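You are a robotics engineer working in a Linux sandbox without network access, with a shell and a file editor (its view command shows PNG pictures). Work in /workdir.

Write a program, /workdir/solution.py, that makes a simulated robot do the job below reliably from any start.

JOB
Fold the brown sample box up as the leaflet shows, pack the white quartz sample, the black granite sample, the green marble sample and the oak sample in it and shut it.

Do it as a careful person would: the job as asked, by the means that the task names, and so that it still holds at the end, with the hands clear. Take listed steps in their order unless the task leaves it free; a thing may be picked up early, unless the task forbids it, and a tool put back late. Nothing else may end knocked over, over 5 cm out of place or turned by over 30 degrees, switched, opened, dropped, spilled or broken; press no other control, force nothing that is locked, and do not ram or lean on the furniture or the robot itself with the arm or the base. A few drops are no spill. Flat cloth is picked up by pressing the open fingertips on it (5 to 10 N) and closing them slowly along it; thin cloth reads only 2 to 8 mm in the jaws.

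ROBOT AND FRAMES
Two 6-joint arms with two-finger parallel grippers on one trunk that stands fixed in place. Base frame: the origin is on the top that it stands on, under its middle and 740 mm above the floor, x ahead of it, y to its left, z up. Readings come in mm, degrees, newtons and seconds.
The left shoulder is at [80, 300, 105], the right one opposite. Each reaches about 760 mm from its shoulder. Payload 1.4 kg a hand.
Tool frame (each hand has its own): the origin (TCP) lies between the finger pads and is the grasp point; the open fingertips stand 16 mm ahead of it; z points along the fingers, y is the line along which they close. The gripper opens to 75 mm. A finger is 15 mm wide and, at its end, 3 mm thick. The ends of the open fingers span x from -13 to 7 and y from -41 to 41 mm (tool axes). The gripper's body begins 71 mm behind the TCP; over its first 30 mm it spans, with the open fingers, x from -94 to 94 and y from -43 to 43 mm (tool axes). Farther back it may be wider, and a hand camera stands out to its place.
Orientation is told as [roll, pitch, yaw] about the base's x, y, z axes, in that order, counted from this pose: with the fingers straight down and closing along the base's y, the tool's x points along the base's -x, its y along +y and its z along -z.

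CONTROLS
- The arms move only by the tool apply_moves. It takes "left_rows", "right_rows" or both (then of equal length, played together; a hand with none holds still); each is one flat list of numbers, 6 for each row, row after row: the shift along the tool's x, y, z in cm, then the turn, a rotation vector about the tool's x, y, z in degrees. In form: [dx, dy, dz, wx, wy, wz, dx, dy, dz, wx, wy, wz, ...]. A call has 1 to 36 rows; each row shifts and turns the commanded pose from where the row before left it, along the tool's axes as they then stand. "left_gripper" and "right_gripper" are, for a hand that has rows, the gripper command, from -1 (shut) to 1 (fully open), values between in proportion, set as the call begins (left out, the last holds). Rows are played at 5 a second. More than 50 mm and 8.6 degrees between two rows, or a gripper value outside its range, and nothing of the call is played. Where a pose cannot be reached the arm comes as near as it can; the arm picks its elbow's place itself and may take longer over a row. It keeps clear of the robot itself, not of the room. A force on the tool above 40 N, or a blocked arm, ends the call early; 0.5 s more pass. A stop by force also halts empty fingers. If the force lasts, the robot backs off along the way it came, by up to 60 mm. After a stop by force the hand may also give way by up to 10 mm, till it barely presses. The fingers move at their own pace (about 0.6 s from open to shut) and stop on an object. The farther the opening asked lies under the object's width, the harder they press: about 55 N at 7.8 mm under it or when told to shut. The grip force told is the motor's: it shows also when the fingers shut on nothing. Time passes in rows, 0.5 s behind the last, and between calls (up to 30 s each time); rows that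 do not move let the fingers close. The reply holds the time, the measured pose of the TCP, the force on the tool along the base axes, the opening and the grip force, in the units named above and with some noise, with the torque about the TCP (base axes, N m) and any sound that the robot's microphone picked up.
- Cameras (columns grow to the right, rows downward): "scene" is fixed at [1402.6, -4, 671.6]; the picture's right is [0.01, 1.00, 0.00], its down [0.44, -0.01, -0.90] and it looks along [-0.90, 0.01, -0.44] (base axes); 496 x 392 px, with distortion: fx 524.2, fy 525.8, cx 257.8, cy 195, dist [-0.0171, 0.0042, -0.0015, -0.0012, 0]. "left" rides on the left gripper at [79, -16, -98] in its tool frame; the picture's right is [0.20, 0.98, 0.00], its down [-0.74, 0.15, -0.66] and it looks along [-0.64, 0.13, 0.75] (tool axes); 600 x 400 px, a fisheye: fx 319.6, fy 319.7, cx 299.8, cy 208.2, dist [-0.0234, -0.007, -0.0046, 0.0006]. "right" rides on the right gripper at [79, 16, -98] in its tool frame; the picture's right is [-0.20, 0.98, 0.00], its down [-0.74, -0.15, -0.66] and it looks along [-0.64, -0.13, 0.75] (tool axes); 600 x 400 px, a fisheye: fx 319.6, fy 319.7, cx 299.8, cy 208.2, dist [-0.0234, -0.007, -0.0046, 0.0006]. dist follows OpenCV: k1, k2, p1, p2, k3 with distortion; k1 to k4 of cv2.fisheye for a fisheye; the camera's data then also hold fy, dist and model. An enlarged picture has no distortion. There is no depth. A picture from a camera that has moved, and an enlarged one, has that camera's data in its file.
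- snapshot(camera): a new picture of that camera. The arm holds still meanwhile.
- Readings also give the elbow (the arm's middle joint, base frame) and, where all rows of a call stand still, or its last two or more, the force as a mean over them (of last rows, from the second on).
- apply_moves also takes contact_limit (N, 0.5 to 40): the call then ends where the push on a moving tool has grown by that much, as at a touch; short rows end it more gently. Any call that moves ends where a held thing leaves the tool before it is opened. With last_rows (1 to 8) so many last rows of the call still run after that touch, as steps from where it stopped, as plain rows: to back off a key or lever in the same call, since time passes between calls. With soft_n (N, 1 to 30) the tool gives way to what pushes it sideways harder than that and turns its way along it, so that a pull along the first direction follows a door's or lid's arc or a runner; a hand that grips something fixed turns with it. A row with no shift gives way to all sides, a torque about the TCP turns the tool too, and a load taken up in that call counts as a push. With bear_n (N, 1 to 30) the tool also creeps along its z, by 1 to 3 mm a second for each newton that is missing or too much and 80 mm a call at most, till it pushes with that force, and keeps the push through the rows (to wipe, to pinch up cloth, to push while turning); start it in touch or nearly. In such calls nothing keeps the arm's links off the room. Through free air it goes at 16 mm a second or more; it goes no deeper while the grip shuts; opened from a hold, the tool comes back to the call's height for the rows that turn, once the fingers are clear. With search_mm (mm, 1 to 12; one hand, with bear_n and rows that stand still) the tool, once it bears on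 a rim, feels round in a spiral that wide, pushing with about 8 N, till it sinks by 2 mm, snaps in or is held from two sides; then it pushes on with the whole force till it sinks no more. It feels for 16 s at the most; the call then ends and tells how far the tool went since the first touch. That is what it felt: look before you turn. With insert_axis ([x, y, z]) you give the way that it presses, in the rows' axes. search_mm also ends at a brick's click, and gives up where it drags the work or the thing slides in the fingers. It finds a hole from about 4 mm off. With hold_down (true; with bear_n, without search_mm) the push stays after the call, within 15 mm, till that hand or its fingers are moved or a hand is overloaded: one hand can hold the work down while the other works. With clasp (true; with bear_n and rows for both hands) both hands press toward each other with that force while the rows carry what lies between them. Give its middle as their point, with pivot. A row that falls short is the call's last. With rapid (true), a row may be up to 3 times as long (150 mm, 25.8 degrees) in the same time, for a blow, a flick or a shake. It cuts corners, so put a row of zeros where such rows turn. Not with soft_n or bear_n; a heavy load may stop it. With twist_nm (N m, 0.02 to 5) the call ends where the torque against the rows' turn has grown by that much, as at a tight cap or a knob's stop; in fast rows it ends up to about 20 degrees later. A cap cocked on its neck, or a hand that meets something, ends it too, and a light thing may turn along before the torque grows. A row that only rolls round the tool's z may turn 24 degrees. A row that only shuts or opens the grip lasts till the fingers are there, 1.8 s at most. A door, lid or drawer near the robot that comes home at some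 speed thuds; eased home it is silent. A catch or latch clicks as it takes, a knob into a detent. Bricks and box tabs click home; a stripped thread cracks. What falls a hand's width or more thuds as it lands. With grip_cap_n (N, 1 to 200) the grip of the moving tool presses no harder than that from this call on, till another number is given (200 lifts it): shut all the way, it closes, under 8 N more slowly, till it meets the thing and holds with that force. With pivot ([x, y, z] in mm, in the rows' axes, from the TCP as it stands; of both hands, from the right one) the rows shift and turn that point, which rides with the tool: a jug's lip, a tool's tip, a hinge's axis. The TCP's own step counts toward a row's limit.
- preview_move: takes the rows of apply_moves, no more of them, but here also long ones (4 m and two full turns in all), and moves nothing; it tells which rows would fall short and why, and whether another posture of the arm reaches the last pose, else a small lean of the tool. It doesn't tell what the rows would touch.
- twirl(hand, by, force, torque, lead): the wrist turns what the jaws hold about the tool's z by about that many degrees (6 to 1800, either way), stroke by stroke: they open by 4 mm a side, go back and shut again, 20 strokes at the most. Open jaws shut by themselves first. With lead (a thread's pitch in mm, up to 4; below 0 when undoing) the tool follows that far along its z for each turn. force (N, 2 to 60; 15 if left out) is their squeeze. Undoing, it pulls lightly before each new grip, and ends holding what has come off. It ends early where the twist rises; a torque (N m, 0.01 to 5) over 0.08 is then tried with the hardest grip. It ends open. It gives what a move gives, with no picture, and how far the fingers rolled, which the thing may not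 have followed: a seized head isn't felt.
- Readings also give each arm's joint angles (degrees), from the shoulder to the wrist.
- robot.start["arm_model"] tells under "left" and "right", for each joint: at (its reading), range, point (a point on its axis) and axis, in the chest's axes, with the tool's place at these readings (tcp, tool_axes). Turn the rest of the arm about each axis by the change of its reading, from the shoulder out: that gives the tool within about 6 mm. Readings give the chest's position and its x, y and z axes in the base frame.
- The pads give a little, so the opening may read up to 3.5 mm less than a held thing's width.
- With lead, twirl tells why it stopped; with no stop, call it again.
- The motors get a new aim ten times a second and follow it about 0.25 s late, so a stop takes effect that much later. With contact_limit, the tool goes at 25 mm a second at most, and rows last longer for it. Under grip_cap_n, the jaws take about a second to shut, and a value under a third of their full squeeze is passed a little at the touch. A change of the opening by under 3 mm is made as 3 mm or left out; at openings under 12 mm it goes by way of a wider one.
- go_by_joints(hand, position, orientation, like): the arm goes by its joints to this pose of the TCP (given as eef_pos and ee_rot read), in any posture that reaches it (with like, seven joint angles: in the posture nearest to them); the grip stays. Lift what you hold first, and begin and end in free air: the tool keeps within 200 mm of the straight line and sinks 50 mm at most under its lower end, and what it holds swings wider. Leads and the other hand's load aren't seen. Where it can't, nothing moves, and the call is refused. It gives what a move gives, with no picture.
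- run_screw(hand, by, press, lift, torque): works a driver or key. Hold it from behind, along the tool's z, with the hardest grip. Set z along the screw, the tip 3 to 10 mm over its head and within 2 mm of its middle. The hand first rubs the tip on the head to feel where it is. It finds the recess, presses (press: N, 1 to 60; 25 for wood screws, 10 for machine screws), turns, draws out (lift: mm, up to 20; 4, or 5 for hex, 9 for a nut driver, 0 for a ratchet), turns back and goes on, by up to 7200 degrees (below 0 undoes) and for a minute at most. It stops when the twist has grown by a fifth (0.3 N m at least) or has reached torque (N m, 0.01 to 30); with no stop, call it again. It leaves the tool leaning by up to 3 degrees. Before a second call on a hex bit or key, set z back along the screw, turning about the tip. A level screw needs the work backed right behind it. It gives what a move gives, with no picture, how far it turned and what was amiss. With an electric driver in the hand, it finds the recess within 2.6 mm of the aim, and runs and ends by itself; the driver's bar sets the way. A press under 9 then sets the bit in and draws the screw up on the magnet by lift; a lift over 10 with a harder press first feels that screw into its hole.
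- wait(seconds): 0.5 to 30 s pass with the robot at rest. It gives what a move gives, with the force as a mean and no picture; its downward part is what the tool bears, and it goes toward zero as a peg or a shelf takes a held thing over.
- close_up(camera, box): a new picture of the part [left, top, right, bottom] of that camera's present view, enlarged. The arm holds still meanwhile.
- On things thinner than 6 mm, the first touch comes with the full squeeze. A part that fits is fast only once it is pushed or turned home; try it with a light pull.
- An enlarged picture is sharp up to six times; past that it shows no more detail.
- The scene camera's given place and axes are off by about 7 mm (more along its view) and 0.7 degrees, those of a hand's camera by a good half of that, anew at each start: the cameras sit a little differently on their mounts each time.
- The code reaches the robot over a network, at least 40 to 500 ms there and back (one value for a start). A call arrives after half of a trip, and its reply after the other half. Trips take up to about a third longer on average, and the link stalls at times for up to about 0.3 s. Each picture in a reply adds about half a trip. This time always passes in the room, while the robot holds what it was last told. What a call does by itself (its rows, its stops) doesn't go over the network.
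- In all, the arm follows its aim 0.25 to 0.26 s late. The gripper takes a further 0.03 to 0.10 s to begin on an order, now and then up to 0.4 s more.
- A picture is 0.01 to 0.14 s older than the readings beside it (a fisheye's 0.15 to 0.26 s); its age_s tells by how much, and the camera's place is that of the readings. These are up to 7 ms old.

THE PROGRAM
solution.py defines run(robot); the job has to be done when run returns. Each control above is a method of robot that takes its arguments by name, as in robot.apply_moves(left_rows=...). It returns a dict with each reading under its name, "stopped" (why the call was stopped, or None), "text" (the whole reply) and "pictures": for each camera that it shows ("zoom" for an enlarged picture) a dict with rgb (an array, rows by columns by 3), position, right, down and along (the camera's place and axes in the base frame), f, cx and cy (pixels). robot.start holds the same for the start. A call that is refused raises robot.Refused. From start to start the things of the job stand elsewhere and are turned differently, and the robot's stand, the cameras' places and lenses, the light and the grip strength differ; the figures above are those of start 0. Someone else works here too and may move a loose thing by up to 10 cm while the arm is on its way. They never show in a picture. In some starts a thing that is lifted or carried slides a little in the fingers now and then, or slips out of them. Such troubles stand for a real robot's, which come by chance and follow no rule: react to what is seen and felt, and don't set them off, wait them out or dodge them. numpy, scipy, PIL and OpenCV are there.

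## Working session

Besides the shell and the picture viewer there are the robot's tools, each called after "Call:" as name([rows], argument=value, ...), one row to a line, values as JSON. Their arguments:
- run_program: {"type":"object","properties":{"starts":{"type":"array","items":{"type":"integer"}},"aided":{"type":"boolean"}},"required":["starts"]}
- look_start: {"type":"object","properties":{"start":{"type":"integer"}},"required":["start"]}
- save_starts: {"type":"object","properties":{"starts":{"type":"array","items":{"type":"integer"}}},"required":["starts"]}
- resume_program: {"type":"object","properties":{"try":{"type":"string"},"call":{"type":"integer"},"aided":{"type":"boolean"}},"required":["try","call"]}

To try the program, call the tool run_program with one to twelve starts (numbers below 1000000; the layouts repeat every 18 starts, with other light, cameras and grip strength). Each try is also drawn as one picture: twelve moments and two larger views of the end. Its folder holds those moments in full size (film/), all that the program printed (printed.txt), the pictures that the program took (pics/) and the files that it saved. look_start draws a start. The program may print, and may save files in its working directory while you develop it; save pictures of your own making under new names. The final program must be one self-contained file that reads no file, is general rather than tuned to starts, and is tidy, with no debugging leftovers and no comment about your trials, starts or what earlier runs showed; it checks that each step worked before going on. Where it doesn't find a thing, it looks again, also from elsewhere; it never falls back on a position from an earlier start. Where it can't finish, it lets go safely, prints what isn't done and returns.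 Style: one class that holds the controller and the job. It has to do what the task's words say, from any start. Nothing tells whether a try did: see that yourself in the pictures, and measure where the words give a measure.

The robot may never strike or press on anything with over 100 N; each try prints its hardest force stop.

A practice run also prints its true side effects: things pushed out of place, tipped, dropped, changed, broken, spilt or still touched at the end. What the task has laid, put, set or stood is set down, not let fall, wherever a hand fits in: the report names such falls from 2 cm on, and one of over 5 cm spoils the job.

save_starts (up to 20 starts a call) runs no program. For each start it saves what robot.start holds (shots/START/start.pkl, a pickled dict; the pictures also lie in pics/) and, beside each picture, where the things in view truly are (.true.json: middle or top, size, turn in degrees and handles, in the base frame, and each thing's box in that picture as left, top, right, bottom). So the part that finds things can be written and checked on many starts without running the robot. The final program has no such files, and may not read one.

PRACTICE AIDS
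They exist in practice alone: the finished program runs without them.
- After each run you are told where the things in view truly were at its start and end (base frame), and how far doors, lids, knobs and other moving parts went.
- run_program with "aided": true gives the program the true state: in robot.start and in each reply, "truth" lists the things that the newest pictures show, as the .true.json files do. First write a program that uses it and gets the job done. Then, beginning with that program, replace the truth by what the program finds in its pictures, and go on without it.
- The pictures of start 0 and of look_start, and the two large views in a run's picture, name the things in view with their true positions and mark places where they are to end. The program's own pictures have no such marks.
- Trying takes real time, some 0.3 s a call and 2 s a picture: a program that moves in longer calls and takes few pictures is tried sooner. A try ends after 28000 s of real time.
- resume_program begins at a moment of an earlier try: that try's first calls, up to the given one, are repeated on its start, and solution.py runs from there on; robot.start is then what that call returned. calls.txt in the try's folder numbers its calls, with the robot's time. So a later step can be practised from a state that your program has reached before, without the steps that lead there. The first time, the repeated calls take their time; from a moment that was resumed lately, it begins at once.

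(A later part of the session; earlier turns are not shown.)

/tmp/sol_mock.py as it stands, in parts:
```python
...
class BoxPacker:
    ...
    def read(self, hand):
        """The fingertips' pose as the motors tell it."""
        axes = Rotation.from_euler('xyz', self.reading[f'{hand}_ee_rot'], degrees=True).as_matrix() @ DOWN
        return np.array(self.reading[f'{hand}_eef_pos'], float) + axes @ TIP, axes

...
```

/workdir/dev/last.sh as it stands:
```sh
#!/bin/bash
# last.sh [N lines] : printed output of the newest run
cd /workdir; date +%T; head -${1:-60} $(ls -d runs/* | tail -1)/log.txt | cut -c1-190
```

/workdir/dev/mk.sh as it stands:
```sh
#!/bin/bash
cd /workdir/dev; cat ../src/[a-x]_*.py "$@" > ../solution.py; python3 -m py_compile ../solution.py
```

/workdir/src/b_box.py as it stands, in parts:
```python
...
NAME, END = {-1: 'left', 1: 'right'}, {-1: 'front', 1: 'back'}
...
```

```bash
cd /workdir; dev/last.sh 150
```

```text
10:13:11
[553 1332s] STEP pack the white quartz sample 1 cpu 0
[553 1332s] DO pack the white quartz sample  left (90, 0) room 40 
[563 1351s] track at 268,134,-172 err -0,-3,-0 s0.59/324 l0.41/131
[564 1355s]    -29,34,68 e1,2,-3 F-0,-0,2 op44  | | box -1,-3,0
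[565 1357s]    -28,34,13 e2,2,5 F-1,-0,-3 op44  | | box -1,-3,0
[566 1359s]    -29,33,11 e1,1,2 F-0,-0,-2 op54  | | box -1,-3,0
[567 1360s]    -28,33,76 e2,1,-3 F-0,-0,2 op54  | | box -1,-3,0
[570 1364s] track at 268,134,-172 err -0,-3,-0 s0.60/347 l0.53/290
[570 1364s] measure True 2 s0.60/347 l0.53/290
[570 1364s] inspect at 268,134,-172 err -0,-3,-0 s0.60/347 l0.53/290
[570 1364s] STEP pack the black granite sample 1 cpu 6
[570 1364s] DO pack the black granite sample  left (90, 0) room 40 
[580 1386s] track at 268,134,-172 err -0,-3,-0 s0.62/335 l0.54/136
[581 1390s]    31,34,69 e1,2,-2 F-0,-0,1 op44  | | box -1,-3,0
[582 1392s]    32,34,12 e2,2,5 F-1,-0,-3 op44  | | box -1,-3,0
[583 1394s]    32,34,11 e2,2,2 F-1,-0,-1 op54  | | box -1,-3,0
[584 1395s]    32,32,76 e2,0,-3 F-0,-0,2 op54  | | box -1,-3,0
[587 1400s] track at 268,134,-172 err -0,-3,-0 s0.59/347 l0.53/293
[587 1400s] measure True 2 s0.59/347 l0.54/293
[587 1400s] inspect at 268,134,-172 err -0,-3,-0 s0.59/347 l0.54/293
[587 1400s] STEP pack the green marble sample 1 cpu 13
[587 1400s] DO pack the green marble sample  left (90, 0) room 40 
[595 1416s] track at 268,134,-172 err -0,-3,-0 s0.60/316 l0.47/173
[596 1420s]    -27,-26,69 e3,0,-2 F-0,-0,2 op44  | | box -1,-3,0
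[597 1422s]    -27,-25,12 e3,1,4 F-1,-1,-3 op44  | | box -1,-3,0
[598 1424s]    -27,-26,9 e3,-0,0 F-0,-0,-0 op54  | | box -1,-3,0
[599 1425s]    -28,-26,77 e2,-0,-2 F-0,0,1 op54  | | box -1,-3,0
[602 1430s] track at 268,134,-172 err -0,-3,-0 s0.60/347 l0.53/290
[602 1430s] measure True 2 s0.60/347 l0.53/290
[602 1430s] inspect at 268,134,-172 err -0,-3,-0 s0.60/347 l0.53/290
[602 1430s] STEP pack the oak sample 1 cpu 18
[602 1430s] DO pack the oak sample  left (180, 0) room 40 
[612 1452s] track at 268,134,-172 err -0,-3,-0 s0.58/335 l0.51/218
[613 1456s]    32,-25,70 e2,1,-1 F-0,-0,1 op44  | | box -1,-3,0
[614 1458s]    31,-24,11 e1,2,3 F-0,0,-3 op44  | | box -1,-3,0
[615 1460s]    33,-26,8 e3,0,-1 F-0,-0,2 op54  | | box -1,-3,0
[616 1462s]    32,-26,76 e2,-0,-3 F-0,-0,3 op54  | | box -1,-3,0
[619 1464s] track at 268,134,-172 err -0,-3,-0 s0.59/347 l0.54/289
[619 1464s] measure True 2 s0.59/347 l0.54/289
[619 1464s] inspect at 268,134,-172 err -0,-3,-0 s0.59/347 l0.54/289
[619 1464s] STEP fold the lid up 1 cpu 24
[619 1464s] DO fold the lid up  right (180,) room 38 hold 0,-73,50 z0,44,-90 up0,-44
[622 1469s] track at 268,134,-172 err -0,-3,-0 s0.58/347 l0.52/183
[625 1477s] track at 268,134,-172 err -0,-3,-0 r0.51/176
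[626 1480s]    -1,309,23 e-1,-0,2 F-0,-1,-1 op0 H-0,1,-9 | | box -1,-3,0
[627 1485s]    1,82,166 e1,4,-1 F0,-1,-0 op0 H-0,1,-9 | lid=8 | box -1,-3,0
[628 1488s]    3,3,122 e3,3,1 F-0,-1,-1 op0 H0,1,-9 | lid=46 | box -1,-3,0
[630 1495s]    2,234,158 e2,-0,-2 F-0,1,1 op0 H-0,1,-9 | lid=22 | box -1,-3,0
[634 1500s] track at 268,134,-172 err 0,-3,-0 s0.58/259 l0.53/296
[634 1500s] measure True 2 s0.58/259 l0.53/295 BW 45 lid 21
[634 1500s] inspect at 268,134,-172 err 0,-3,-0 s0.58/259 l0.53/295 BW 45/45 lid 21/22
[634 1500s] STEP shut the lid 1 cpu 30
[634 1500s] DO shut the lid  left (270, -90, 0) room 34 hold 0,-21,87 z-0,-42,-91 up0,42
[637 1507s] track at 268,134,-172 err 0,-3,-0 s0.56/257 r0.54/75
[640 1519s] track at 268,134,-172 err 0,-3,-0 l0.28/98
[641 1522s]    3,-98,101 e3,-0,-2 F-0,-1,1 op0 H-0,-1,-2 | BW=90 lid=68 | box -0,-3,0
[642 1524s]    2,-64,70 e2,0,-0 F-0,3,-0 op0 H-0,-1,-2 | BW=85 lid=75 flap=104 | box -0,-3,0
[643 1526s]    2,-65,56 e2,2,-1 F1,0,2 op0 H-0,-2,-4 | lid=80 flap=106 | box -1,-2,1
[644 1528s]    2,-95,61 e2,2,-1 F0,-3,1 op0 H-0,-1,-2 | lid=84 flap=92 | box -1,-2,1
[645 1529s]    4,-119,100 e4,1,-2 F-0,-2,1 op0 H-0,-0,-2 | BW=87 lid=92 flap=88 | box -1,-2,1
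[649 1535s] track at 269,133,-171 err -1,-4,-1 s0.57/298 r0.60/243
[649 1535s] measure True 2 s0.57/298 r0.59/243 BW 87 lid 93
[649 1535s] inspect at 269,133,-171 err -1,-4,-1 s0.57/298 r0.59/243 BW 87/87 lid 93/92
[650 1543s] END cpu 36
```

```bash
cd /workdir; echo 'TRIES=3; MOVES=9' > dev/e44.py; dev/mk.sh z.py e44.py; cat > dev/sum.py <<'E'
# sum.py RUN [v]: compact story of each try
import sys,glob,re
for r in sorted(glob.glob(f'/workdir/runs/{sys.argv[1]}*'),key=lambda r:int(r.split('start')[-1])):
    out=[]; L=open(r+'/log.txt').read().split('\n')
    for l in L:
        m=re.match(r'\[(\d+) (\d+)s\] (.*)',l)
        if not m:
            if l.strip(): out.append('\n   !! '+l[:150]+'\n  ')
            continue
        n,t,b=m.groups()
        if b.startswith('DO'):
            w=re.match(r'DO (.*?) ([-\d,]*) (left|right) (\(.*?\)) room (-?\d+)',b)
            if not w: out.append(b); continue
            s=w[1].replace('fold the ','').replace('the ','').replace('left','L').replace('right','R').replace(' sample','').replace('move box','mv')
            out.append(f'| {n}:{s} {w[2]}{w[3][0]}{w[5]}')
        elif b.startswith('inspect'):
            e=re.search(r'err (\S+)',b); a=re.findall(r'([A-Za-z]+) (-?\d+)/(-?\d+)',b) if e else re.findall(r' ([A-Za-z]+) (-?\d+)()',b)
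            out+= [f'{k}{x}'+(f'/{y}' if y and abs(int(x)-int(y))>3 else '') for k,x,y in a]
            if e and max(abs(int(v)) for v in e[1].split(','))>8: out.append('err'+e[1])
        elif re.match('OVERRIDE|STOPPED|heard|END|\[',b): out.append('<'+b[:60]+(f' {t}s' if 'END' in b else '')+'>')
    print(r.split('/')[-1],' '.join(out),'\n')
E
```

```text
(no output)
```

Call:
run_program(starts=[36,37,39,40,43,44,46,50], aided=true)

```text
start 36: the program ran to its end; ended at 189 s after 77 calls; force stops 1, the hardest at 40 N; side effects: none; picture: runs/083_start36/film.png
truly, at the start (base frame, mm): brown sample box middle [181.0, -24.0, 2.0], turned 44.0 degrees; white quartz sample middle [527.0, 187.0, 14.0], turned -154.0 degrees; brown sample box inside top [179.0, -23.0, 3.0], turned 44.0 degrees; black granite sample middle [410.0, 230.0, 14.0], turned -154.0 degrees; green marble sample middle [458.0, 147.0, 14.0], turned -146.0 degrees; oak sample middle [479.0, 270.0, 14.0], turned -153.0 degrees; blue sample tray middle [469.0, 209.0, 6.0], turned -150.0 degrees; brown sample box inner wall middle [288.0, -136.0, 2.0], turned to 0.0 degrees (shut 90.0, open 0.0); brown sample box wall top middle [269.0, -116.0, 2.0], turned to -0.0 degrees (shut 90.0, open 0.0); brown sample box front wall middle [250.0, -97.0, 2.0], turned to -0.0 degrees (shut 90.0, open 0.0); white laundry tray middle [368.0, 325.0, -157.0], turned 45.0 degrees; brown sample box left front ear middle [179.0, -167.0, 2.0], turned to -0.0 degrees (shut 90.0, open 0.0); brown sample box right back ear middle [183.0, 118.0, 2.0], turned to 0.0 degrees (shut 90.0, open 0.0); brown sample box right front ear middle [324.0, -28.0, 2.0], turned to -0.0 degrees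 (shut 90.0, open 0.0); brown sample box right side middle [253.0, 46.0, 2.0], turned to -0.0 degrees (shut 90.0, open 0.0); brown sample box right lid wing middle [107.0, 182.0, 2.0], turned to 0.0 degrees (shut 90.0, open 0.0)
truly, at the end (base frame, mm): brown sample box middle [179.0, -30.0, 2.0], turned 43.0 degrees; white quartz sample middle [527.0, 187.0, 14.0], turned -154.0 degrees; brown sample box inside top [177.0, -28.0, 3.0], turned 43.0 degrees; black granite sample middle [410.0, 230.0, 14.0], turned -154.0 degrees; green marble sample middle [458.0, 147.0, 14.0], turned -146.0 degrees; oak sample middle [479.0, 270.0, 14.0], turned -153.0 degrees; brown sample box right back ear middle [183.0, 112.0, 2.0], turned to 0.2 degrees (shut 90.0, open 0.0); brown sample box right side middle [252.0, 39.0, 2.0], turned to 0.2 degrees (shut 90.0, open 0.0); brown sample box back wall middle [110.0, 44.0, 2.0], turned to 0.0 degrees (shut 90.0, open 0.0); brown sample box right lid wing middle [108.0, 178.0, 2.0], turned to 0.0 degrees (shut 90.0, open 0.0); brown sample box right front ear middle [322.0, -36.0, 2.0], turned to 0.2 degrees (shut 90.0, open 0.0); brown sample box lid middle [44.0, 114.0, 2.0], turned to -0.0 degrees (shut 90.0, open 0.0); brown sample box front wall middle [247.0, -103.0, 2.0], turned to 0.2 degrees (shut 90.0, open 0.0); brown sample box left back ear middle [37.0, -25.0, 2.0], turned to 0.0 degrees (shut 90.0, open 0.0); brown sample box left side middle [105.0, -99.0, 2.0], turned to 0.2 degrees (shut 90.0, open 0.0); brown sample box wall top middle [266.0, -123.0, 2.0], turned to -0.0 degrees (shut 90.0, open 0.0)
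truly, parts that move: brown sample box inner wall turns from 90 (shut) to 0 (open) degrees: 0 at the start, 0 to 0 on the way, -0 at the end; brown sample box wall top turns from 90 (shut) to 0 (open) degrees: -0 at the start, -0 to -0 on the way, -0 at the end; brown sample box front wall turns from 90 (shut) to 0 (open) degrees: -0 at the start, -0 to 0.2 on the way, 0.2 at the end; brown sample box left front ear turns from 90 (shut) to 0 (open) degrees: -0 at the start, -0 to 0.2 on the way, 0.2 at the end; brown sample box right back ear turns from 90 (shut) to 0 (open) degrees: 0 at the start, 0 to 0.2 on the way, 0.2 at the end; brown sample box right front ear turns from 90 (shut) to 0 (open) degrees: -0 at the start, -0 to 0.2 on the way, 0.2 at the end; brown sample box right side turns from 90 (shut) to 0 (open) degrees: -0 at the start, -0 to 0.2 on the way, 0.2 at the end; brown sample box right lid wing turns from 90 (shut) to 0 (open) degrees: 0 at the start, 0 to 0 on the way, 0 at the end
END {'fold the right side up': 3} after fold the right side up

start 37: the program ran to its end; ended at 418 s after 162 calls; force stops 0; side effects: none; picture: runs/083_start37/film.png
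truly, at the start (base frame, mm): brown sample box middle [280.0, -74.0, 2.0], turned 75.0 degrees; white quartz sample middle [493.0, 182.0, 14.0], turned -52.0 degrees; brown sample box inside top [279.0, -74.0, 3.0], turned 75.0 degrees; black granite sample middle [474.0, 59.0, 14.0], turned -52.0 degrees; green marble sample middle [546.0, 123.0, 14.0], turned -44.0 degrees; oak sample middle [421.0, 118.0, 14.0], turned -51.0 degrees; brown sample box left front ear middle [353.0, -198.0, 2.0], turned to -0.0 degrees (shut 90.0, open 0.0); brown sample box inner wall middle [430.0, -114.0, 2.0], turned to 0.0 degrees (shut 90.0, open 0.0); brown sample box left side middle [254.0, -172.0, 2.0], turned to -0.0 degrees (shut 90.0, open 0.0); brown sample box wall top middle [404.0, -107.0, 2.0], turned to -0.0 degrees (shut 90.0, open 0.0); blue sample tray middle [484.0, 120.0, 6.0], turned -48.0 degrees; brown sample box front wall middle [378.0, -100.0, 2.0], turned to -0.0 degrees (shut 90.0, open 0.0); red t-shirt middle [184.0, 496.0, 34.0], its own corners (two of the hem, then the upper outer ends) [[221.0, 501.0, 1.0], [173.0, 468.0, 1.0], [140.0, 406.0, 1.0], [189.0, 562.0, 1.0]], the middle of its top edge [157.0, 474.0, 60.0], 17% lying open; brown sample box left back ear middle [158.0, -146.0, 2.0], turned to 0.0 degrees (shut 90.0, open 0.0); brown sample box right side middle [306.0, 23.0, 2.0], turned to -0.0 degrees (shut 90.0, open 0.0); brown sample box right front ear middle [405.0, -4.0, 2.0], turned to -0.0 degrees (shut 90.0, open 0.0)
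truly, at the end (base frame, mm): brown sample box middle [308.0, -48.0, 2.0], turned 76.0 degrees; white quartz sample middle [493.0, 182.0, 14.0], turned -52.0 degrees; brown sample box inside top [306.0, -47.0, 3.0], turned 76.0 degrees; black granite sample middle [474.0, 59.0, 14.0], turned -52.0 degrees; green marble sample middle [546.0, 123.0, 14.0], turned -44.0 degrees; oak sample middle [421.0, 118.0, 14.0], turned -51.0 degrees; brown sample box left back ear middle [190.0, -103.0, 25.0], turned to -0.5 degrees (shut 90.0, open 0.0); brown sample box left side middle [288.0, -127.0, 25.0], turned to 77.0 degrees (shut 90.0, open 0.0); brown sample box back wall middle [210.0, -23.0, 2.0], turned to -0.0 degrees (shut 90.0, open 0.0); brown sample box left front ear middle [364.0, -117.0, 31.0], turned to 93.4 degrees (shut 90.0, open 0.0); brown sample box right back ear middle [231.0, 58.0, 24.0], turned to -1.1 degrees (shut 90.0, open 0.0); brown sample box left lid wing middle [92.0, -87.0, 2.0], turned to 0.1 degrees (shut 90.0, open 0.0); brown sample box lid middle [117.0, 0.0, 2.0], turned to 0.0 degrees (shut 90.0, open 0.0); brown sample box right side middle [328.0, 33.0, 25.0], turned to 74.0 degrees (shut 90.0, open 0.0); brown sample box front wall middle [405.0, -72.0, 2.0], turned to 0.0 degrees (shut 90.0, open 0.0); brown sample box right lid wing middle [136.0, 88.0, 2.0], turned to 0.1 degrees (shut 90.0, open 0.0)
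truly, parts that move: brown sample box left front ear turns from 90 (shut) to 0 (open) degrees: -0 at the start, -0.6 to 171.5 on the way, 93.4 at the end; brown sample box inner wall turns from 90 (shut) to 0 (open) degrees: 0 at the start, 0 to 0 on the way, 0 at the end; brown sample box left side turns from 90 (shut) to 0 (open) degrees: -0 at the start, -0 to 134.5 on the way, 77 at the end; brown sample box wall top turns from 90 (shut) to 0 (open) degrees: -0 at the start, -0 to -0 on the way, 0 at the end; brown sample box front wall turns from 90 (shut) to 0 (open) degrees: -0 at the start, -0 to 0.1 on the way, 0 at the end; brown sample box left back ear turns from 90 (shut) to 0 (open) degrees: 0 at the start, -0.6 to 0.2 on the way, -0.5 at the end; brown sample box right side turns from 90 (shut) to 0 (open) degrees: -0 at the start, -0 to 135.7 on the way, 74 at the end; brown sample box right front ear turns from 90 (shut) to 0 (open) degrees: -0 at the start, -2.6 to -0 on the way, -1.1 at the end
END [('fold the left back ear in', 3)] after fold the left back ear in

start 39: the program ran to its end; ended at 213 s after 85 calls; force stops 0; side effects: none; picture: runs/083_start39/film.png
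truly, at the start (base frame, mm): brown sample box middle [250.0, -185.0, 2.0], turned 131.0 degrees; white quartz sample middle [430.0, 1.0, 14.0], turned 41.0 degrees; brown sample box inside top [248.0, -186.0, 3.0], turned 131.0 degrees; black granite sample middle [555.0, -11.0, 14.0], turned 41.0 degrees; green marble sample middle [487.0, 57.0, 14.0], turned 49.0 degrees; oak sample middle [498.0, -67.0, 14.0], turned 42.0 degrees; brown sample box left side middle [316.0, -260.0, 2.0], turned to -0.0 degrees (shut 90.0, open 0.0); brown sample box left front ear middle [393.0, -193.0, 2.0], turned to -0.0 degrees (shut 90.0, open 0.0); brown sample box left back ear middle [241.0, -326.0, 2.0], turned to 0.0 degrees (shut 90.0, open 0.0); brown sample box front wall middle [325.0, -118.0, 2.0], turned to -0.0 degrees (shut 90.0, open 0.0); brown sample box wall top middle [346.0, -100.0, 2.0], turned to -0.0 degrees (shut 90.0, open 0.0); brown sample box inner wall middle [366.0, -82.0, 2.0], turned to 0.0 degrees (shut 90.0, open 0.0); brown sample box back wall middle [174.0, -251.0, 2.0], turned to -0.0 degrees (shut 90.0, open 0.0); red t-shirt middle [184.0, 425.0, 34.0], its own corners (two of the hem, then the upper outer ends) [[221.0, 431.0, 1.0], [173.0, 397.0, 1.0], [140.0, 336.0, 1.0], [189.0, 491.0, 1.0]], the middle of its top edge [157.0, 403.0, 60.0], 17% lying open; brown sample box left lid wing middle [159.0, -384.0, 2.0], turned to 0.0 degrees (shut 90.0, open 0.0); brown sample box right front ear middle [260.0, -41.0, 2.0], turned to -0.0 degrees (shut 90.0, open 0.0)
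truly, at the end (base frame, mm): brown sample box middle [252.0, -193.0, 2.0], turned 132.0 degrees; white quartz sample middle [430.0, 1.0, 14.0], turned 41.0 degrees; brown sample box inside top [250.0, -195.0, 3.0], turned 132.0 degrees; black granite sample middle [555.0, -11.0, 14.0], turned 41.0 degrees; green marble sample middle [487.0, 57.0, 14.0], turned 49.0 degrees; oak sample middle [498.0, -67.0, 14.0], turned 42.0 degrees; brown sample box left side middle [319.0, -268.0, 2.0], turned to 0.1 degrees (shut 90.0, open 0.0); brown sample box front wall middle [327.0, -126.0, 2.0], turned to 0.0 degrees (shut 90.0, open 0.0); brown sample box left front ear middle [395.0, -200.0, 2.0], turned to 0.2 degrees (shut 90.0, open 0.0); brown sample box wall top middle [347.0, -108.0, 2.0], turned to -0.0 degrees (shut 90.0, open 0.0); brown sample box back wall middle [177.0, -261.0, 2.0], turned to 0.0 degrees (shut 90.0, open 0.0); brown sample box left back ear middle [244.0, -335.0, 2.0], turned to 0.2 degrees (shut 90.0, open 0.0); brown sample box inner wall middle [367.0, -90.0, 2.0], turned to -0.0 degrees (shut 90.0, open 0.0); brown sample box right front ear middle [261.0, -50.0, 2.0], turned to 0.2 degrees (shut 90.0, open 0.0); brown sample box lid middle [106.0, -324.0, 2.0], turned to -0.0 degrees (shut 90.0, open 0.0); brown sample box left lid wing middle [164.0, -394.0, 2.0], turned to 0.0 degrees (shut 90.0, open 0.0)
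truly, parts that move: brown sample box left side turns from 90 (shut) to 0 (open) degrees: -0 at the start, -0 to 13.5 on the way, 0.1 at the end; brown sample box left front ear turns from 90 (shut) to 0 (open) degrees: -0 at the start, -0 to 0.2 on the way, 0.2 at the end; brown sample box left back ear turns from 90 (shut) to 0 (open) degrees: 0 at the start, 0 to 0.2 on the way, 0.2 at the end; brown sample box front wall turns from 90 (shut) to 0 (open) degrees: -0 at the start, -0 to 0.2 on the way, 0 at the end; brown sample box wall top turns from 90 (shut) to 0 (open) degrees: -0 at the start, -0 to -0 on the way, -0 at the end; brown sample box inner wall turns from 90 (shut) to 0 (open) degrees: 0 at the start, 0 to 0 on the way, -0 at the end; brown sample box back wall turns from 90 (shut) to 0 (open) degrees: -0 at the start, -0 to -0 on the way, 0 at the end; brown sample box left lid wing turns from 90 (shut) to 0 (open) degrees: 0 at the start, 0 to 0 on the way, 0 at the end
END {'fold the left side up': 3} after fold the left side up

start 40: the program ran to its end; ended at 427 s after 194 calls; force stops 0; side effects: none; picture: runs/083_start40/film.png
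truly, at the start (base frame, mm): brown sample box middle [270.0, -59.0, 2.0], turned 39.0 degrees; white quartz sample middle [480.0, 184.0, 14.0], turned -15.0 degrees; brown sample box inside top [269.0, -58.0, 3.0], turned 39.0 degrees; black granite sample middle [541.0, 75.0, 14.0], turned -15.0 degrees; green marble sample middle [559.0, 169.0, 14.0], turned -7.0 degrees; oak sample middle [463.0, 89.0, 14.0], turned -14.0 degrees; brown sample box inner wall middle [367.0, -180.0, 2.0], turned to 0.0 degrees (shut 90.0, open 0.0); brown sample box wall top middle [350.0, -159.0, 2.0], turned to -0.0 degrees (shut 90.0, open 0.0); brown sample box left front ear middle [255.0, -202.0, 2.0], turned to -0.0 degrees (shut 90.0, open 0.0); brown sample box front wall middle [333.0, -137.0, 2.0], turned to -0.0 degrees (shut 90.0, open 0.0); blue sample tray middle [511.0, 129.0, 6.0], turned -11.0 degrees; brown sample box right front ear middle [412.0, -76.0, 2.0], turned to -0.0 degrees (shut 90.0, open 0.0); brown sample box right lid wing middle [215.0, 153.0, 2.0], turned to 0.0 degrees (shut 90.0, open 0.0); brown sample box right back ear middle [285.0, 82.0, 2.0], turned to 0.0 degrees (shut 90.0, open 0.0); brown sample box left side middle [191.0, -122.0, 2.0], turned to -0.0 degrees (shut 90.0, open 0.0); red t-shirt middle [184.0, 496.0, 34.0], its own corners (two of the hem, then the upper outer ends) [[221.0, 501.0, 1.0], [173.0, 468.0, 1.0], [140.0, 406.0, 1.0], [189.0, 562.0, 1.0]], the middle of its top edge [157.0, 474.0, 60.0], 17% lying open
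truly, at the end (base frame, mm): brown sample box middle [181.0, -147.0, 2.0], turned 20.0 degrees; white quartz sample middle [480.0, 184.0, 14.0], turned -15.0 degrees; brown sample box inside top [180.0, -145.0, 3.0], turned 20.0 degrees; black granite sample middle [541.0, 75.0, 14.0], turned -15.0 degrees; green marble sample middle [559.0, 169.0, 14.0], turned -7.0 degrees; oak sample middle [463.0, 89.0, 14.0], turned -14.0 degrees; brown sample box right side middle [257.0, -120.0, 25.0], turned to 79.5 degrees (shut 90.0, open 0.0); brown sample box right front ear middle [292.0, -216.0, 25.0], turned to -1.2 degrees (shut 90.0, open 0.0); brown sample box left front ear middle [156.0, -232.0, 31.0], turned to 92.0 degrees (shut 90.0, open 0.0); brown sample box front wall middle [215.0, -242.0, 2.0], turned to 0.2 degrees (shut 90.0, open 0.0); brown sample box wall top middle [224.0, -267.0, 2.0], turned to -0.1 degrees (shut 90.0, open 0.0); brown sample box inner wall middle [233.0, -293.0, 2.0], turned to -0.1 degrees (shut 90.0, open 0.0); brown sample box left side middle [104.0, -174.0, 25.0], turned to 78.5 degrees (shut 90.0, open 0.0); brown sample box right back ear middle [224.0, -25.0, 25.0], turned to -1.2 degrees (shut 90.0, open 0.0); brown sample box left back ear middle [105.0, -97.0, 30.0], turned to 92.1 degrees (shut 90.0, open 0.0); brown sample box back wall middle [147.0, -52.0, 2.0], turned to 0.0 degrees (shut 90.0, open 0.0)
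truly, parts that move: brown sample box inner wall turns from 90 (shut) to 0 (open) degrees: 0 at the start, -0.1 to 0 on the way, -0.1 at the end; brown sample box wall top turns from 90 (shut) to 0 (open) degrees: -0 at the start, -0.1 to -0 on the way, -0.1 at the end; brown sample box left front ear turns from 90 (shut) to 0 (open) degrees: -0 at the start, -0.1 to 171 on the way, 92 at the end; brown sample box front wall turns from 90 (shut) to 0 (open) degrees: -0 at the start, -0 to 0.3 on the way, 0.2 at the end; brown sample box right front ear turns from 90 (shut) to 0 (open) degrees: -0 at the start, -1.9 to 0.2 on the way, -1.2 at the end; brown sample box right lid wing turns from 90 (shut) to 0 (open) degrees: 0 at the start, 0 to 0.3 on the way, 0.3 at the end; brown sample box right back ear turns from 90 (shut) to 0 (open) degrees: 0 at the start, -1.9 to 0 on the way, -1.2 at the end; brown sample box left side turns from 90 (shut) to 0 (open) degrees: -0 at the start, -0.1 to 133.2 on the way, 78.5 at the end
END [('fold the left side up', 2), ('fold the right front ear in', 3)] after fold the right front ear in

start 43: the program ran to its end; ended at 351 s after 156 calls; force stops 0; side effects: none; picture: runs/083_start43/film.png
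truly, at the start (base frame, mm): brown sample box middle [158.0, -195.0, 2.0], turned 139.0 degrees; white quartz sample middle [395.0, 144.0, 14.0], turned 144.0 degrees; brown sample box inside top [157.0, -197.0, 3.0], turned 139.0 degrees; black granite sample middle [379.0, 268.0, 14.0], turned 144.0 degrees; green marble sample middle [328.0, 187.0, 14.0], turned 152.0 degrees; oak sample middle [446.0, 226.0, 14.0], turned 145.0 degrees; blue sample tray middle [387.0, 206.0, 6.0], turned 148.0 degrees; brown sample box left front ear middle [301.0, -184.0, 2.0], turned to -0.0 degrees (shut 90.0, open 0.0); brown sample box left side middle [233.0, -262.0, 2.0], turned to -0.0 degrees (shut 90.0, open 0.0); brown sample box left back ear middle [167.0, -337.0, 2.0], turned to 0.0 degrees (shut 90.0, open 0.0); brown sample box front wall middle [224.0, -120.0, 2.0], turned to -0.0 degrees (shut 90.0, open 0.0); brown sample box wall top middle [242.0, -99.0, 2.0], turned to -0.0 degrees (shut 90.0, open 0.0); brown sample box inner wall middle [260.0, -79.0, 2.0], turned to 0.0 degrees (shut 90.0, open 0.0); brown sample box back wall middle [91.0, -271.0, 2.0], turned to -0.0 degrees (shut 90.0, open 0.0); brown sample box left lid wing middle [95.0, -405.0, 2.0], turned to 0.0 degrees (shut 90.0, open 0.0); brown sample box right front ear middle [149.0, -52.0, 2.0], turned to -0.0 degrees (shut 90.0, open 0.0)
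truly, at the end (base frame, mm): brown sample box middle [231.0, -42.0, 2.0], turned 142.0 degrees; white quartz sample middle [395.0, 144.0, 14.0], turned 144.0 degrees; brown sample box inside top [230.0, -43.0, 3.0], turned 142.0 degrees; black granite sample middle [379.0, 268.0, 14.0], turned 144.0 degrees; green marble sample middle [328.0, 187.0, 14.0], turned 152.0 degrees; oak sample middle [446.0, 226.0, 14.0], turned 145.0 degrees; brown sample box right side middle [152.0, 21.0, 2.0], turned to 0.8 degrees (shut 90.0, open 0.0); brown sample box right front ear middle [216.0, 101.0, 2.0], turned to 0.2 degrees (shut 90.0, open 0.0); brown sample box right back ear middle [90.0, -58.0, 2.0], turned to 0.3 degrees (shut 90.0, open 0.0); brown sample box front wall middle [294.0, 38.0, 2.0], turned to 0.1 degrees (shut 90.0, open 0.0); brown sample box wall top middle [311.0, 59.0, 2.0], turned to 0.0 degrees (shut 90.0, open 0.0); brown sample box back wall middle [169.0, -121.0, 2.0], turned to 0.0 degrees (shut 90.0, open 0.0); brown sample box left side middle [295.0, -92.0, 25.0], turned to 78.8 degrees (shut 90.0, open 0.0); brown sample box inner wall middle [327.0, 80.0, 2.0], turned to 0.0 degrees (shut 90.0, open 0.0); brown sample box left front ear middle [359.0, -11.0, 25.0], turned to -0.2 degrees (shut 90.0, open 0.0); brown sample box left back ear middle [233.0, -171.0, 25.0], turned to -0.2 degrees (shut 90.0, open 0.0)
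truly, parts that move: brown sample box left front ear turns from 90 (shut) to 0 (open) degrees: -0 at the start, -0.2 to -0 on the way, -0.2 at the end; brown sample box left side turns from 90 (shut) to 0 (open) degrees: -0 at the start, -0 to 134.2 on the way, 78.8 at the end; brown sample box left back ear turns from 90 (shut) to 0 (open) degrees: 0 at the start, -0.2 to 0.2 on the way, -0.2 at the end; brown sample box front wall turns from 90 (shut) to 0 (open) degrees: -0 at the start, -0 to 0.2 on the way, 0.1 at the end; brown sample box wall top turns from 90 (shut) to 0 (open) degrees: -0 at the start, -0 to -0 on the way, 0 at the end; brown sample box inner wall turns from 90 (shut) to 0 (open) degrees: 0 at the start, 0 to 0 on the way, 0 at the end; brown sample box back wall turns from 90 (shut) to 0 (open) degrees: -0 at the start, -0.2 to 0.1 on the way, 0 at the end; brown sample box left lid wing turns from 90 (shut) to 0 (open) degrees: 0 at the start, 0 to 0.2 on the way, 0.2 at the end
END {'fold the left side up': 1, 'fold the right side up': 3} after fold the right side up

start 44: the program ran to its end; ended at 245 s after 105 calls; force stops 0; side effects: none; picture: runs/083_start44/film.png
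truly, at the start (base frame, mm): brown sample box middle [280.0, -238.0, 2.0], turned 28.0 degrees; white quartz sample middle [465.0, 1.0, 14.0], turned 139.0 degrees; brown sample box inside top [279.0, -236.0, 3.0], turned 28.0 degrees; black granite sample middle [460.0, 126.0, 14.0], turned 139.0 degrees; green marble sample middle [402.0, 50.0, 14.0], turned 147.0 degrees; oak sample middle [524.0, 77.0, 14.0], turned 140.0 degrees; brown sample box right front ear middle [416.0, -282.0, 2.0], turned to -0.0 degrees (shut 90.0, open 0.0); brown sample box front wall middle [326.0, -327.0, 2.0], turned to -0.0 degrees (shut 90.0, open 0.0); brown sample box wall top middle [339.0, -351.0, 2.0], turned to -0.0 degrees (shut 90.0, open 0.0); brown sample box inner wall middle [352.0, -375.0, 2.0], turned to 0.0 degrees (shut 90.0, open 0.0); brown sample box right side middle [369.0, -191.0, 2.0], turned to -0.0 degrees (shut 90.0, open 0.0); brown sample box left front ear middle [238.0, -375.0, 2.0], turned to -0.0 degrees (shut 90.0, open 0.0); brown sample box left side middle [191.0, -284.0, 2.0], turned to -0.0 degrees (shut 90.0, open 0.0); brown sample box right back ear middle [323.0, -103.0, 2.0], turned to 0.0 degrees (shut 90.0, open 0.0); brown sample box back wall middle [233.0, -148.0, 2.0], turned to -0.0 degrees (shut 90.0, open 0.0); red t-shirt middle [184.0, 425.0, 34.0], its own corners (two of the hem, then the upper outer ends) [[221.0, 431.0, 1.0], [173.0, 397.0, 1.0], [140.0, 336.0, 1.0], [189.0, 491.0, 1.0]], the middle of its top edge [157.0, 403.0, 60.0], 17% lying open
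truly, at the end (base frame, mm): brown sample box middle [291.0, -177.0, 2.0], turned 25.0 degrees; white quartz sample middle [465.0, 1.0, 14.0], turned 139.0 degrees; brown sample box inside top [291.0, -176.0, 3.0], turned 25.0 degrees; black granite sample middle [460.0, 126.0, 14.0], turned 139.0 degrees; green marble sample middle [402.0, 50.0, 14.0], turned 147.0 degrees; oak sample middle [524.0, 77.0, 14.0], turned 140.0 degrees; brown sample box left back ear middle [158.0, -129.0, 3.0], turned to 0.2 degrees (shut 90.0, open 0.0); brown sample box left side middle [200.0, -220.0, 3.0], turned to 2.6 degrees (shut 90.0, open 0.0); brown sample box back wall middle [249.0, -86.0, 2.0], turned to 0.0 degrees (shut 90.0, open 0.0); brown sample box left lid wing middle [125.0, -35.0, 2.0], turned to 0.4 degrees (shut 90.0, open 0.0); brown sample box lid middle [208.0, 0.0, 2.0], turned to -0.0 degrees (shut 90.0, open 0.0); brown sample box right back ear middle [340.0, -44.0, 2.0], turned to 0.4 degrees (shut 90.0, open 0.0); brown sample box right side middle [383.0, -134.0, 2.0], turned to 0.6 degrees (shut 90.0, open 0.0); brown sample box front wall middle [334.0, -268.0, 2.0], turned to 0.4 degrees (shut 90.0, open 0.0); brown sample box left front ear middle [244.0, -313.0, 3.0], turned to 0.1 degrees (shut 90.0, open 0.0); brown sample box wall top middle [346.0, -293.0, 2.0], turned to -0.0 degrees (shut 90.0, open 0.0)
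truly, parts that move: brown sample box right front ear turns from 90 (shut) to 0 (open) degrees: -0 at the start, -0 to 0.5 on the way, 0.5 at the end; brown sample box front wall turns from 90 (shut) to 0 (open) degrees: -0 at the start, -0 to 0.4 on the way, 0.4 at the end; brown sample box wall top turns from 90 (shut) to 0 (open) degrees: -0 at the start, -0 to -0 on the way, -0 at the end; brown sample box inner wall turns from 90 (shut) to 0 (open) degrees: 0 at the start, 0 to 0 on the way, -0 at the end; brown sample box right side turns from 90 (shut) to 0 (open) degrees: -0 at the start, -0 to 0.6 on the way, 0.6 at the end; brown sample box left front ear turns from 90 (shut) to 0 (open) degrees: -0 at the start, -0 to 0.1 on the way, 0.1 at the end; brown sample box left side turns from 90 (shut) to 0 (open) degrees: -0 at the start, -0 to 2.6 on the way, 2.6 at the end; brown sample box right back ear turns from 90 (shut) to 0 (open) degrees: 0 at the start, 0 to 0.5 on the way, 0.4 at the end
END {'fold the left side up': 3} after fold the left side up

start 46: the program ran to its end; ended at 603 s after 241 calls; force stops 0; side effects: none; picture: runs/083_start46/film.png
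truly, at the start (base frame, mm): brown sample box middle [245.0, -124.0, 2.0], turned 178.0 degrees; white quartz sample middle [502.0, 89.0, 14.0], turned 172.0 degrees; brown sample box inside top [245.0, -126.0, 3.0], turned 178.0 degrees; black granite sample middle [429.0, 191.0, 14.0], turned 172.0 degrees; green marble sample middle [422.0, 95.0, 14.0], turned 180.0 degrees; oak sample middle [509.0, 185.0, 14.0], turned 173.0 degrees; brown sample box left lid wing middle [327.0, -327.0, 2.0], turned to 0.0 degrees (shut 90.0, open 0.0); brown sample box left back ear middle [341.0, -228.0, 2.0], turned to 0.0 degrees (shut 90.0, open 0.0); brown sample box lid middle [237.0, -320.0, 2.0], turned to 0.0 degrees (shut 90.0, open 0.0); blue sample tray middle [465.0, 140.0, 6.0], turned 176.0 degrees; brown sample box back wall middle [241.0, -225.0, 2.0], turned to -0.0 degrees (shut 90.0, open 0.0); brown sample box left side middle [345.0, -128.0, 2.0], turned to -0.0 degrees (shut 90.0, open 0.0); brown sample box lid flap middle [233.0, -411.0, 2.0], turned to 0.0 degrees (shut 90.0, open 0.0); red t-shirt middle [184.0, 425.0, 34.0], its own corners (two of the hem, then the upper outer ends) [[221.0, 431.0, 1.0], [173.0, 397.0, 1.0], [140.0, 336.0, 1.0], [189.0, 491.0, 1.0]], the middle of its top edge [157.0, 403.0, 60.0], 17% lying open; brown sample box right lid wing middle [146.0, -320.0, 2.0], turned to 0.0 degrees (shut 90.0, open 0.0); brown sample box right back ear middle [140.0, -220.0, 2.0], turned to 0.0 degrees (shut 90.0, open 0.0)
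truly, at the end (base frame, mm): brown sample box middle [246.0, -234.0, 2.0], turned -39.0 degrees; white quartz sample middle [502.0, 89.0, 14.0], turned 172.0 degrees; brown sample box inside top [247.0, -233.0, 3.0], turned -39.0 degrees; black granite sample middle [429.0, 191.0, 14.0], turned 172.0 degrees; green marble sample middle [422.0, 95.0, 14.0], turned 180.0 degrees; oak sample middle [509.0, 185.0, 14.0], turned 173.0 degrees; brown sample box left back ear middle [249.0, -144.0, 30.0], turned to 93.0 degrees (shut 90.0, open 0.0); brown sample box left side middle [183.0, -183.0, 25.0], turned to 79.7 degrees (shut 90.0, open 0.0); brown sample box back wall middle [309.0, -156.0, 2.0], turned to -0.0 degrees (shut 90.0, open 0.0); brown sample box right back ear middle [336.0, -215.0, 32.0], turned to 92.2 degrees (shut 90.0, open 0.0); brown sample box left front ear middle [160.0, -257.0, 30.0], turned to 93.5 degrees (shut 90.0, open 0.0); brown sample box left lid wing middle [302.0, -23.0, 2.0], turned to 0.2 degrees (shut 90.0, open 0.0); brown sample box lid middle [370.0, -82.0, 2.0], turned to 0.0 degrees (shut 90.0, open 0.0); brown sample box right side middle [310.0, -287.0, 25.0], turned to 73.3 degrees (shut 90.0, open 0.0); brown sample box right front ear middle [245.0, -366.0, 25.0], turned to 0.1 degrees (shut 90.0, open 0.0); brown sample box front wall middle [182.0, -312.0, 2.0], turned to 0.3 degrees (shut 90.0, open 0.0)
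truly, parts that move: brown sample box left lid wing turns from 90 (shut) to 0 (open) degrees: 0 at the start, 0 to 0.3 on the way, 0.2 at the end; brown sample box left back ear turns from 90 (shut) to 0 (open) degrees: 0 at the start, -0.5 to 172.1 on the way, 93 at the end; brown sample box lid turns from 90 (shut) to 0 (open) degrees: 0 at the start, -0.1 to 0.2 on the way, 0 at the end; brown sample box back wall turns from 90 (shut) to 0 (open) degrees: -0 at the start, -0.3 to 0.7 on the way, -0 at the end; brown sample box left side turns from 90 (shut) to 0 (open) degrees: -0 at the start, -0 to 134.4 on the way, 79.7 at the end; brown sample box lid flap turns from 90 (shut) to 0 (open) degrees: 0 at the start, 0 to 0 on the way, 0 at the end; brown sample box right lid wing turns from 90 (shut) to 0 (open) degrees: 0 at the start, 0 to 0 on the way, 0 at the end; brown sample box right back ear turns from 90 (shut) to 0 (open) degrees: 0 at the start, 0 to 172.1 on the way, 92.2 at the end
END [('fold the left side up', 3), ('fold the right front ear in', 3)] after move the box

start 50: the program ran to its end; ended at 112 s after 44 calls; force stops 0; side effects: none; picture: runs/083_start50/film.png
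truly, at the start (base frame, mm): brown sample box middle [303.0, -185.0, 2.0], turned 10.0 degrees; white quartz sample middle [422.0, 214.0, 14.0], turned -1.0 degrees; brown sample box inside top [302.0, -183.0, 3.0], turned 10.0 degrees; black granite sample middle [507.0, 122.0, 14.0], turned -1.0 degrees; green marble sample middle [502.0, 218.0, 14.0], turned 7.0 degrees; oak sample middle [427.0, 118.0, 14.0], turned 0.0 degrees; brown sample box right front ear middle [419.0, -268.0, 2.0], turned to -0.0 degrees (shut 90.0, open 0.0); brown sample box wall top middle [325.0, -311.0, 2.0], turned to -0.0 degrees (shut 90.0, open 0.0); brown sample box front wall middle [320.0, -284.0, 2.0], turned to -0.0 degrees (shut 90.0, open 0.0); brown sample box inner wall middle [329.0, -338.0, 2.0], turned to -0.0 degrees (shut 90.0, open 0.0); blue sample tray middle [465.0, 168.0, 6.0], turned 3.0 degrees; brown sample box right side middle [402.0, -167.0, 2.0], turned to -0.0 degrees (shut 90.0, open 0.0); brown sample box left front ear middle [221.0, -303.0, 2.0], turned to -0.0 degrees (shut 90.0, open 0.0); brown sample box left side middle [203.0, -202.0, 2.0], turned to -0.0 degrees (shut 90.0, open 0.0); brown sample box right back ear middle [384.0, -69.0, 2.0], turned to 0.0 degrees (shut 90.0, open 0.0); brown sample box lid flap middle [253.0, 98.0, 2.0], turned to 0.0 degrees (shut 90.0, open 0.0)
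truly, at the end (base frame, mm): brown sample box middle [303.0, -185.0, 2.0], turned 10.0 degrees; white quartz sample middle [422.0, 214.0, 14.0], turned -1.0 degrees; brown sample box inside top [302.0, -183.0, 3.0], turned 10.0 degrees; black granite sample middle [507.0, 122.0, 14.0], turned -1.0 degrees; green marble sample middle [502.0, 218.0, 14.0], turned 7.0 degrees; oak sample middle [427.0, 118.0, 14.0], turned 0.0 degrees; red t-shirt middle [184.0, 496.0, 34.0], its own corners (two of the hem, then the upper outer ends) [[221.0, 501.0, 1.0], [173.0, 468.0, 1.0], [140.0, 406.0, 1.0], [189.0, 562.0, 1.0]], the middle of its top edge [157.0, 474.0, 60.0], 17% lying open; brown sample box inner wall middle [329.0, -338.0, 2.0], turned to -0.0 degrees (shut 90.0, open 0.0); brown sample box left front ear middle [221.0, -303.0, 2.0], turned to -0.0 degrees (shut 90.0, open 0.0); brown sample box wall top middle [325.0, -311.0, 2.0], turned to -0.0 degrees (shut 90.0, open 0.0); brown sample box front wall middle [320.0, -284.0, 2.0], turned to -0.0 degrees (shut 90.0, open 0.0); brown sample box left side middle [203.0, -202.0, 2.0], turned to -0.0 degrees (shut 90.0, open 0.0); brown sample box right front ear middle [419.0, -268.0, 2.0], turned to -0.0 degrees (shut 90.0, open 0.0); brown sample box right side middle [402.0, -167.0, 2.0], turned to -0.0 degrees (shut 90.0, open 0.0); blue sample tray middle [465.0, 168.0, 6.0], turned 3.0 degrees; brown sample box lid flap middle [253.0, 98.0, 2.0], turned to 0.0 degrees (shut 90.0, open 0.0)
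truly, parts that move: brown sample box right front ear turns from 90 (shut) to 0 (open) degrees: -0 at the start, -0 to -0 on the way, -0 at the end; brown sample box wall top turns from 90 (shut) to 0 (open) degrees: -0 at the start, -0 to -0 on the way, -0 at the end; brown sample box front wall turns from 90 (shut) to 0 (open) degrees: -0 at the start, -0 to -0 on the way, -0 at the end; brown sample box inner wall turns from 90 (shut) to 0 (open) degrees: -0 at the start, -0 to -0 on the way, -0 at the end; brown sample box right side turns from 90 (shut) to 0 (open) degrees: -0 at the start, -0 to -0 on the way, -0 at the end; brown sample box left front ear turns from 90 (shut) to 0 (open) degrees: -0 at the start, -0 to -0 on the way, -0 at the end; brown sample box left side turns from 90 (shut) to 0 (open) degrees: -0 at the start, -0 to -0 on the way, -0 at the end; brown sample box right back ear turns from 90 (shut) to 0 (open) degrees: 0 at the start, 0 to 0 on the way, 0 at the end
END {} start
```

```bash
cd /workdir; python3 dev/sum.py 083
```

```text
083_start36 | 30:R side up l29 <STOPPED stopped in row 3 (right hand): the force on the tool> 
   !! Trying to fold the right side up: stopped in row 3 (right hand): the force on the tool passed its limit at 40 N (the readings are from after the stop)
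   RS0 | 51:R side up l26 <["right hand out of reach, approached as far as the arm can:> 
   !! Trying to fold the right side up: a move fell short.
   <["right hand out of reach, approached as far as the arm can:> RS0 | 64:R side up l26 <["right hand out of reach, approached as far as the arm can:> 
   !! Trying to fold the right side up: a move fell short.
   <["right hand out of reach, approached as far as the arm can:> RS0 <END cpu 43 188s> 

083_start37 | 29:mv 320,-100,75l40 | 39:L side up r30 LS78 err11,1,-0 | 63:R side up l12 RS81 err9,2,-0 | 87:mv 300,-80,70l40 | 99:L back ear in r11 <["right hand out of reach, approached as far as the arm can:> 
   !! Trying to fold the left back ear in: a move fell short.
   LBE3 | 113:L front ear in r16 LFE96 err9,1,-0 | 128:L back ear in r12 <["right hand out of reach, approached as far as the arm can:> 
   !! Trying to fold the left back ear in: a move fell short.
   LBE3 err9,-2,-0 | 145:L back ear in r6 <["right hand out of reach, approached as far as the arm can:> 
   !! Trying to fold the left back ear in: a move fell short.
   LBE3 <END cpu 81 416s> 

083_start39 | 29:L side up r32 LS3 | 53:L side up r32 <STOPPED stopped in row 11 (left hand): the arm was blocked; > 
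   !! Trying to fold the left side up: stopped in row 11 (left hand): the arm was blocked; the commanded pose is now the measured one.
   LS0 | 64:mv 260,-200,132l40 | 74:L side up r32 <STOPPED stopped in row 11 (left hand): the arm was blocked; > 
   !! Trying to fold the left side up: stopped in row 11 (left hand): the arm was blocked; the commanded pose is now the measured one.
   LS0 <END cpu 44 212s> 

083_start40 | 29:L side up r17 <STOPPED stopped in row 7 (right hand): the arm was blocked (> 
   !! Trying to fold the left side up: stopped in row 7 (right hand): the arm was blocked (hand on something outside); the commanded pose is now the measure
   LS0 | 47:L side up r18 LS75 | 71:mv 240,-60,50r40 | 83:R side up l20 RS75/80 | 107:L front ear in r20 LFE93 | 122:mv 320,-60,70l40 | 134:L back ear in r10 LBE96/92 | 149:mv 200,-160,20l40 | 161:R front ear in r30 <["left hand out of reach, approached as far as the arm can: > 
   !! Trying to fold the right front ear in: a move fell short.
   RFE-3 | 172:R front ear in r29 <["left hand out of reach, approached as far as the arm can: > 
   !! Trying to fold the right front ear in: a move fell short.
   RFE-3 | 183:R front ear in r28 <["left hand out of reach, approached as far as the arm can: > 
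   !! Trying to fold the right front ear in: a move fell short.
   RFE0 <END cpu 107 426s> 

083_start43 | 29:mv 200,-120,138l40 | 39:L side up r14 LS78 | 63:mv 240,-80,140r40 | 75:mv 240,-80,140r40 | 87:R side up l14 <['left hand out of reach, approached as far as the arm can: > 
   !! Trying to fold the right side up: a move fell short.
   <['left hand out of reach, approached as far as the arm can: > RS0 | 106:mv 240,-80,140r40 | 118:R side up l11 <['left hand out of reach, approached as far as the arm can: > 
   !! Trying to fold the right side up: a move fell short.
   <['left hand out of reach, approached as far as the arm can: > RS0 | 137:R side up l3 <['left hand out of reach, approached as far as the arm can: > 
   !! Trying to fold the right side up: a move fell short.
   <['left hand out of reach, approached as far as the arm can: > RS0 <END cpu 76 350s> 

083_start44 | 29:mv 300,-180,28l40 | 39:L side up r13 <STOPPED stopped in row 7 (right hand): the arm was blocked; > 
   !! Trying to fold the left side up: stopped in row 7 (right hand): the arm was blocked; the commanded pose is now the measured one.
   LS0 | 57:L side up r13 LS0 | 81:L side up r13 LS0 <END cpu 48 244s> 

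083_start46 | 29:L side up r23 LS0 | 53:L side up r23 LS3 | 77:L side up r24 LS81 | 101:mv 220,-120,-130r40 | 113:mv 320,-180,-80r40 | 125:R side up r24 RS75 | 149:L front ear in l26 LFE96 | 166:R back ear in r23 RBE93 | 181:mv 220,-220,-60r33 | 193:L back ear in l20 LBE90 | 208:mv 240,-240,-40l30 
   !! Trying to fold the right front ear in: no hand can move the box.
   
   !! Trying to fold the right front ear in: no hand can move the box.
   
   !! Trying to fold the right front ear in: no hand can move the box.
   <END cpu 122 601s> 

083_start50 
   !! Not done: could not find the box and the samples or go on from there, since a sample is not to be seen.
   <END cpu 31 112s> 
/workdir/dev/sum.py:20: SyntaxWarning: invalid escape sequence '\['
  elif re.match('OVERRIDE|STOPPED|heard|END|\[',b): out.append('<'+b[:60]+(f' {t}s' if 'END' in b else '')+'>')
```

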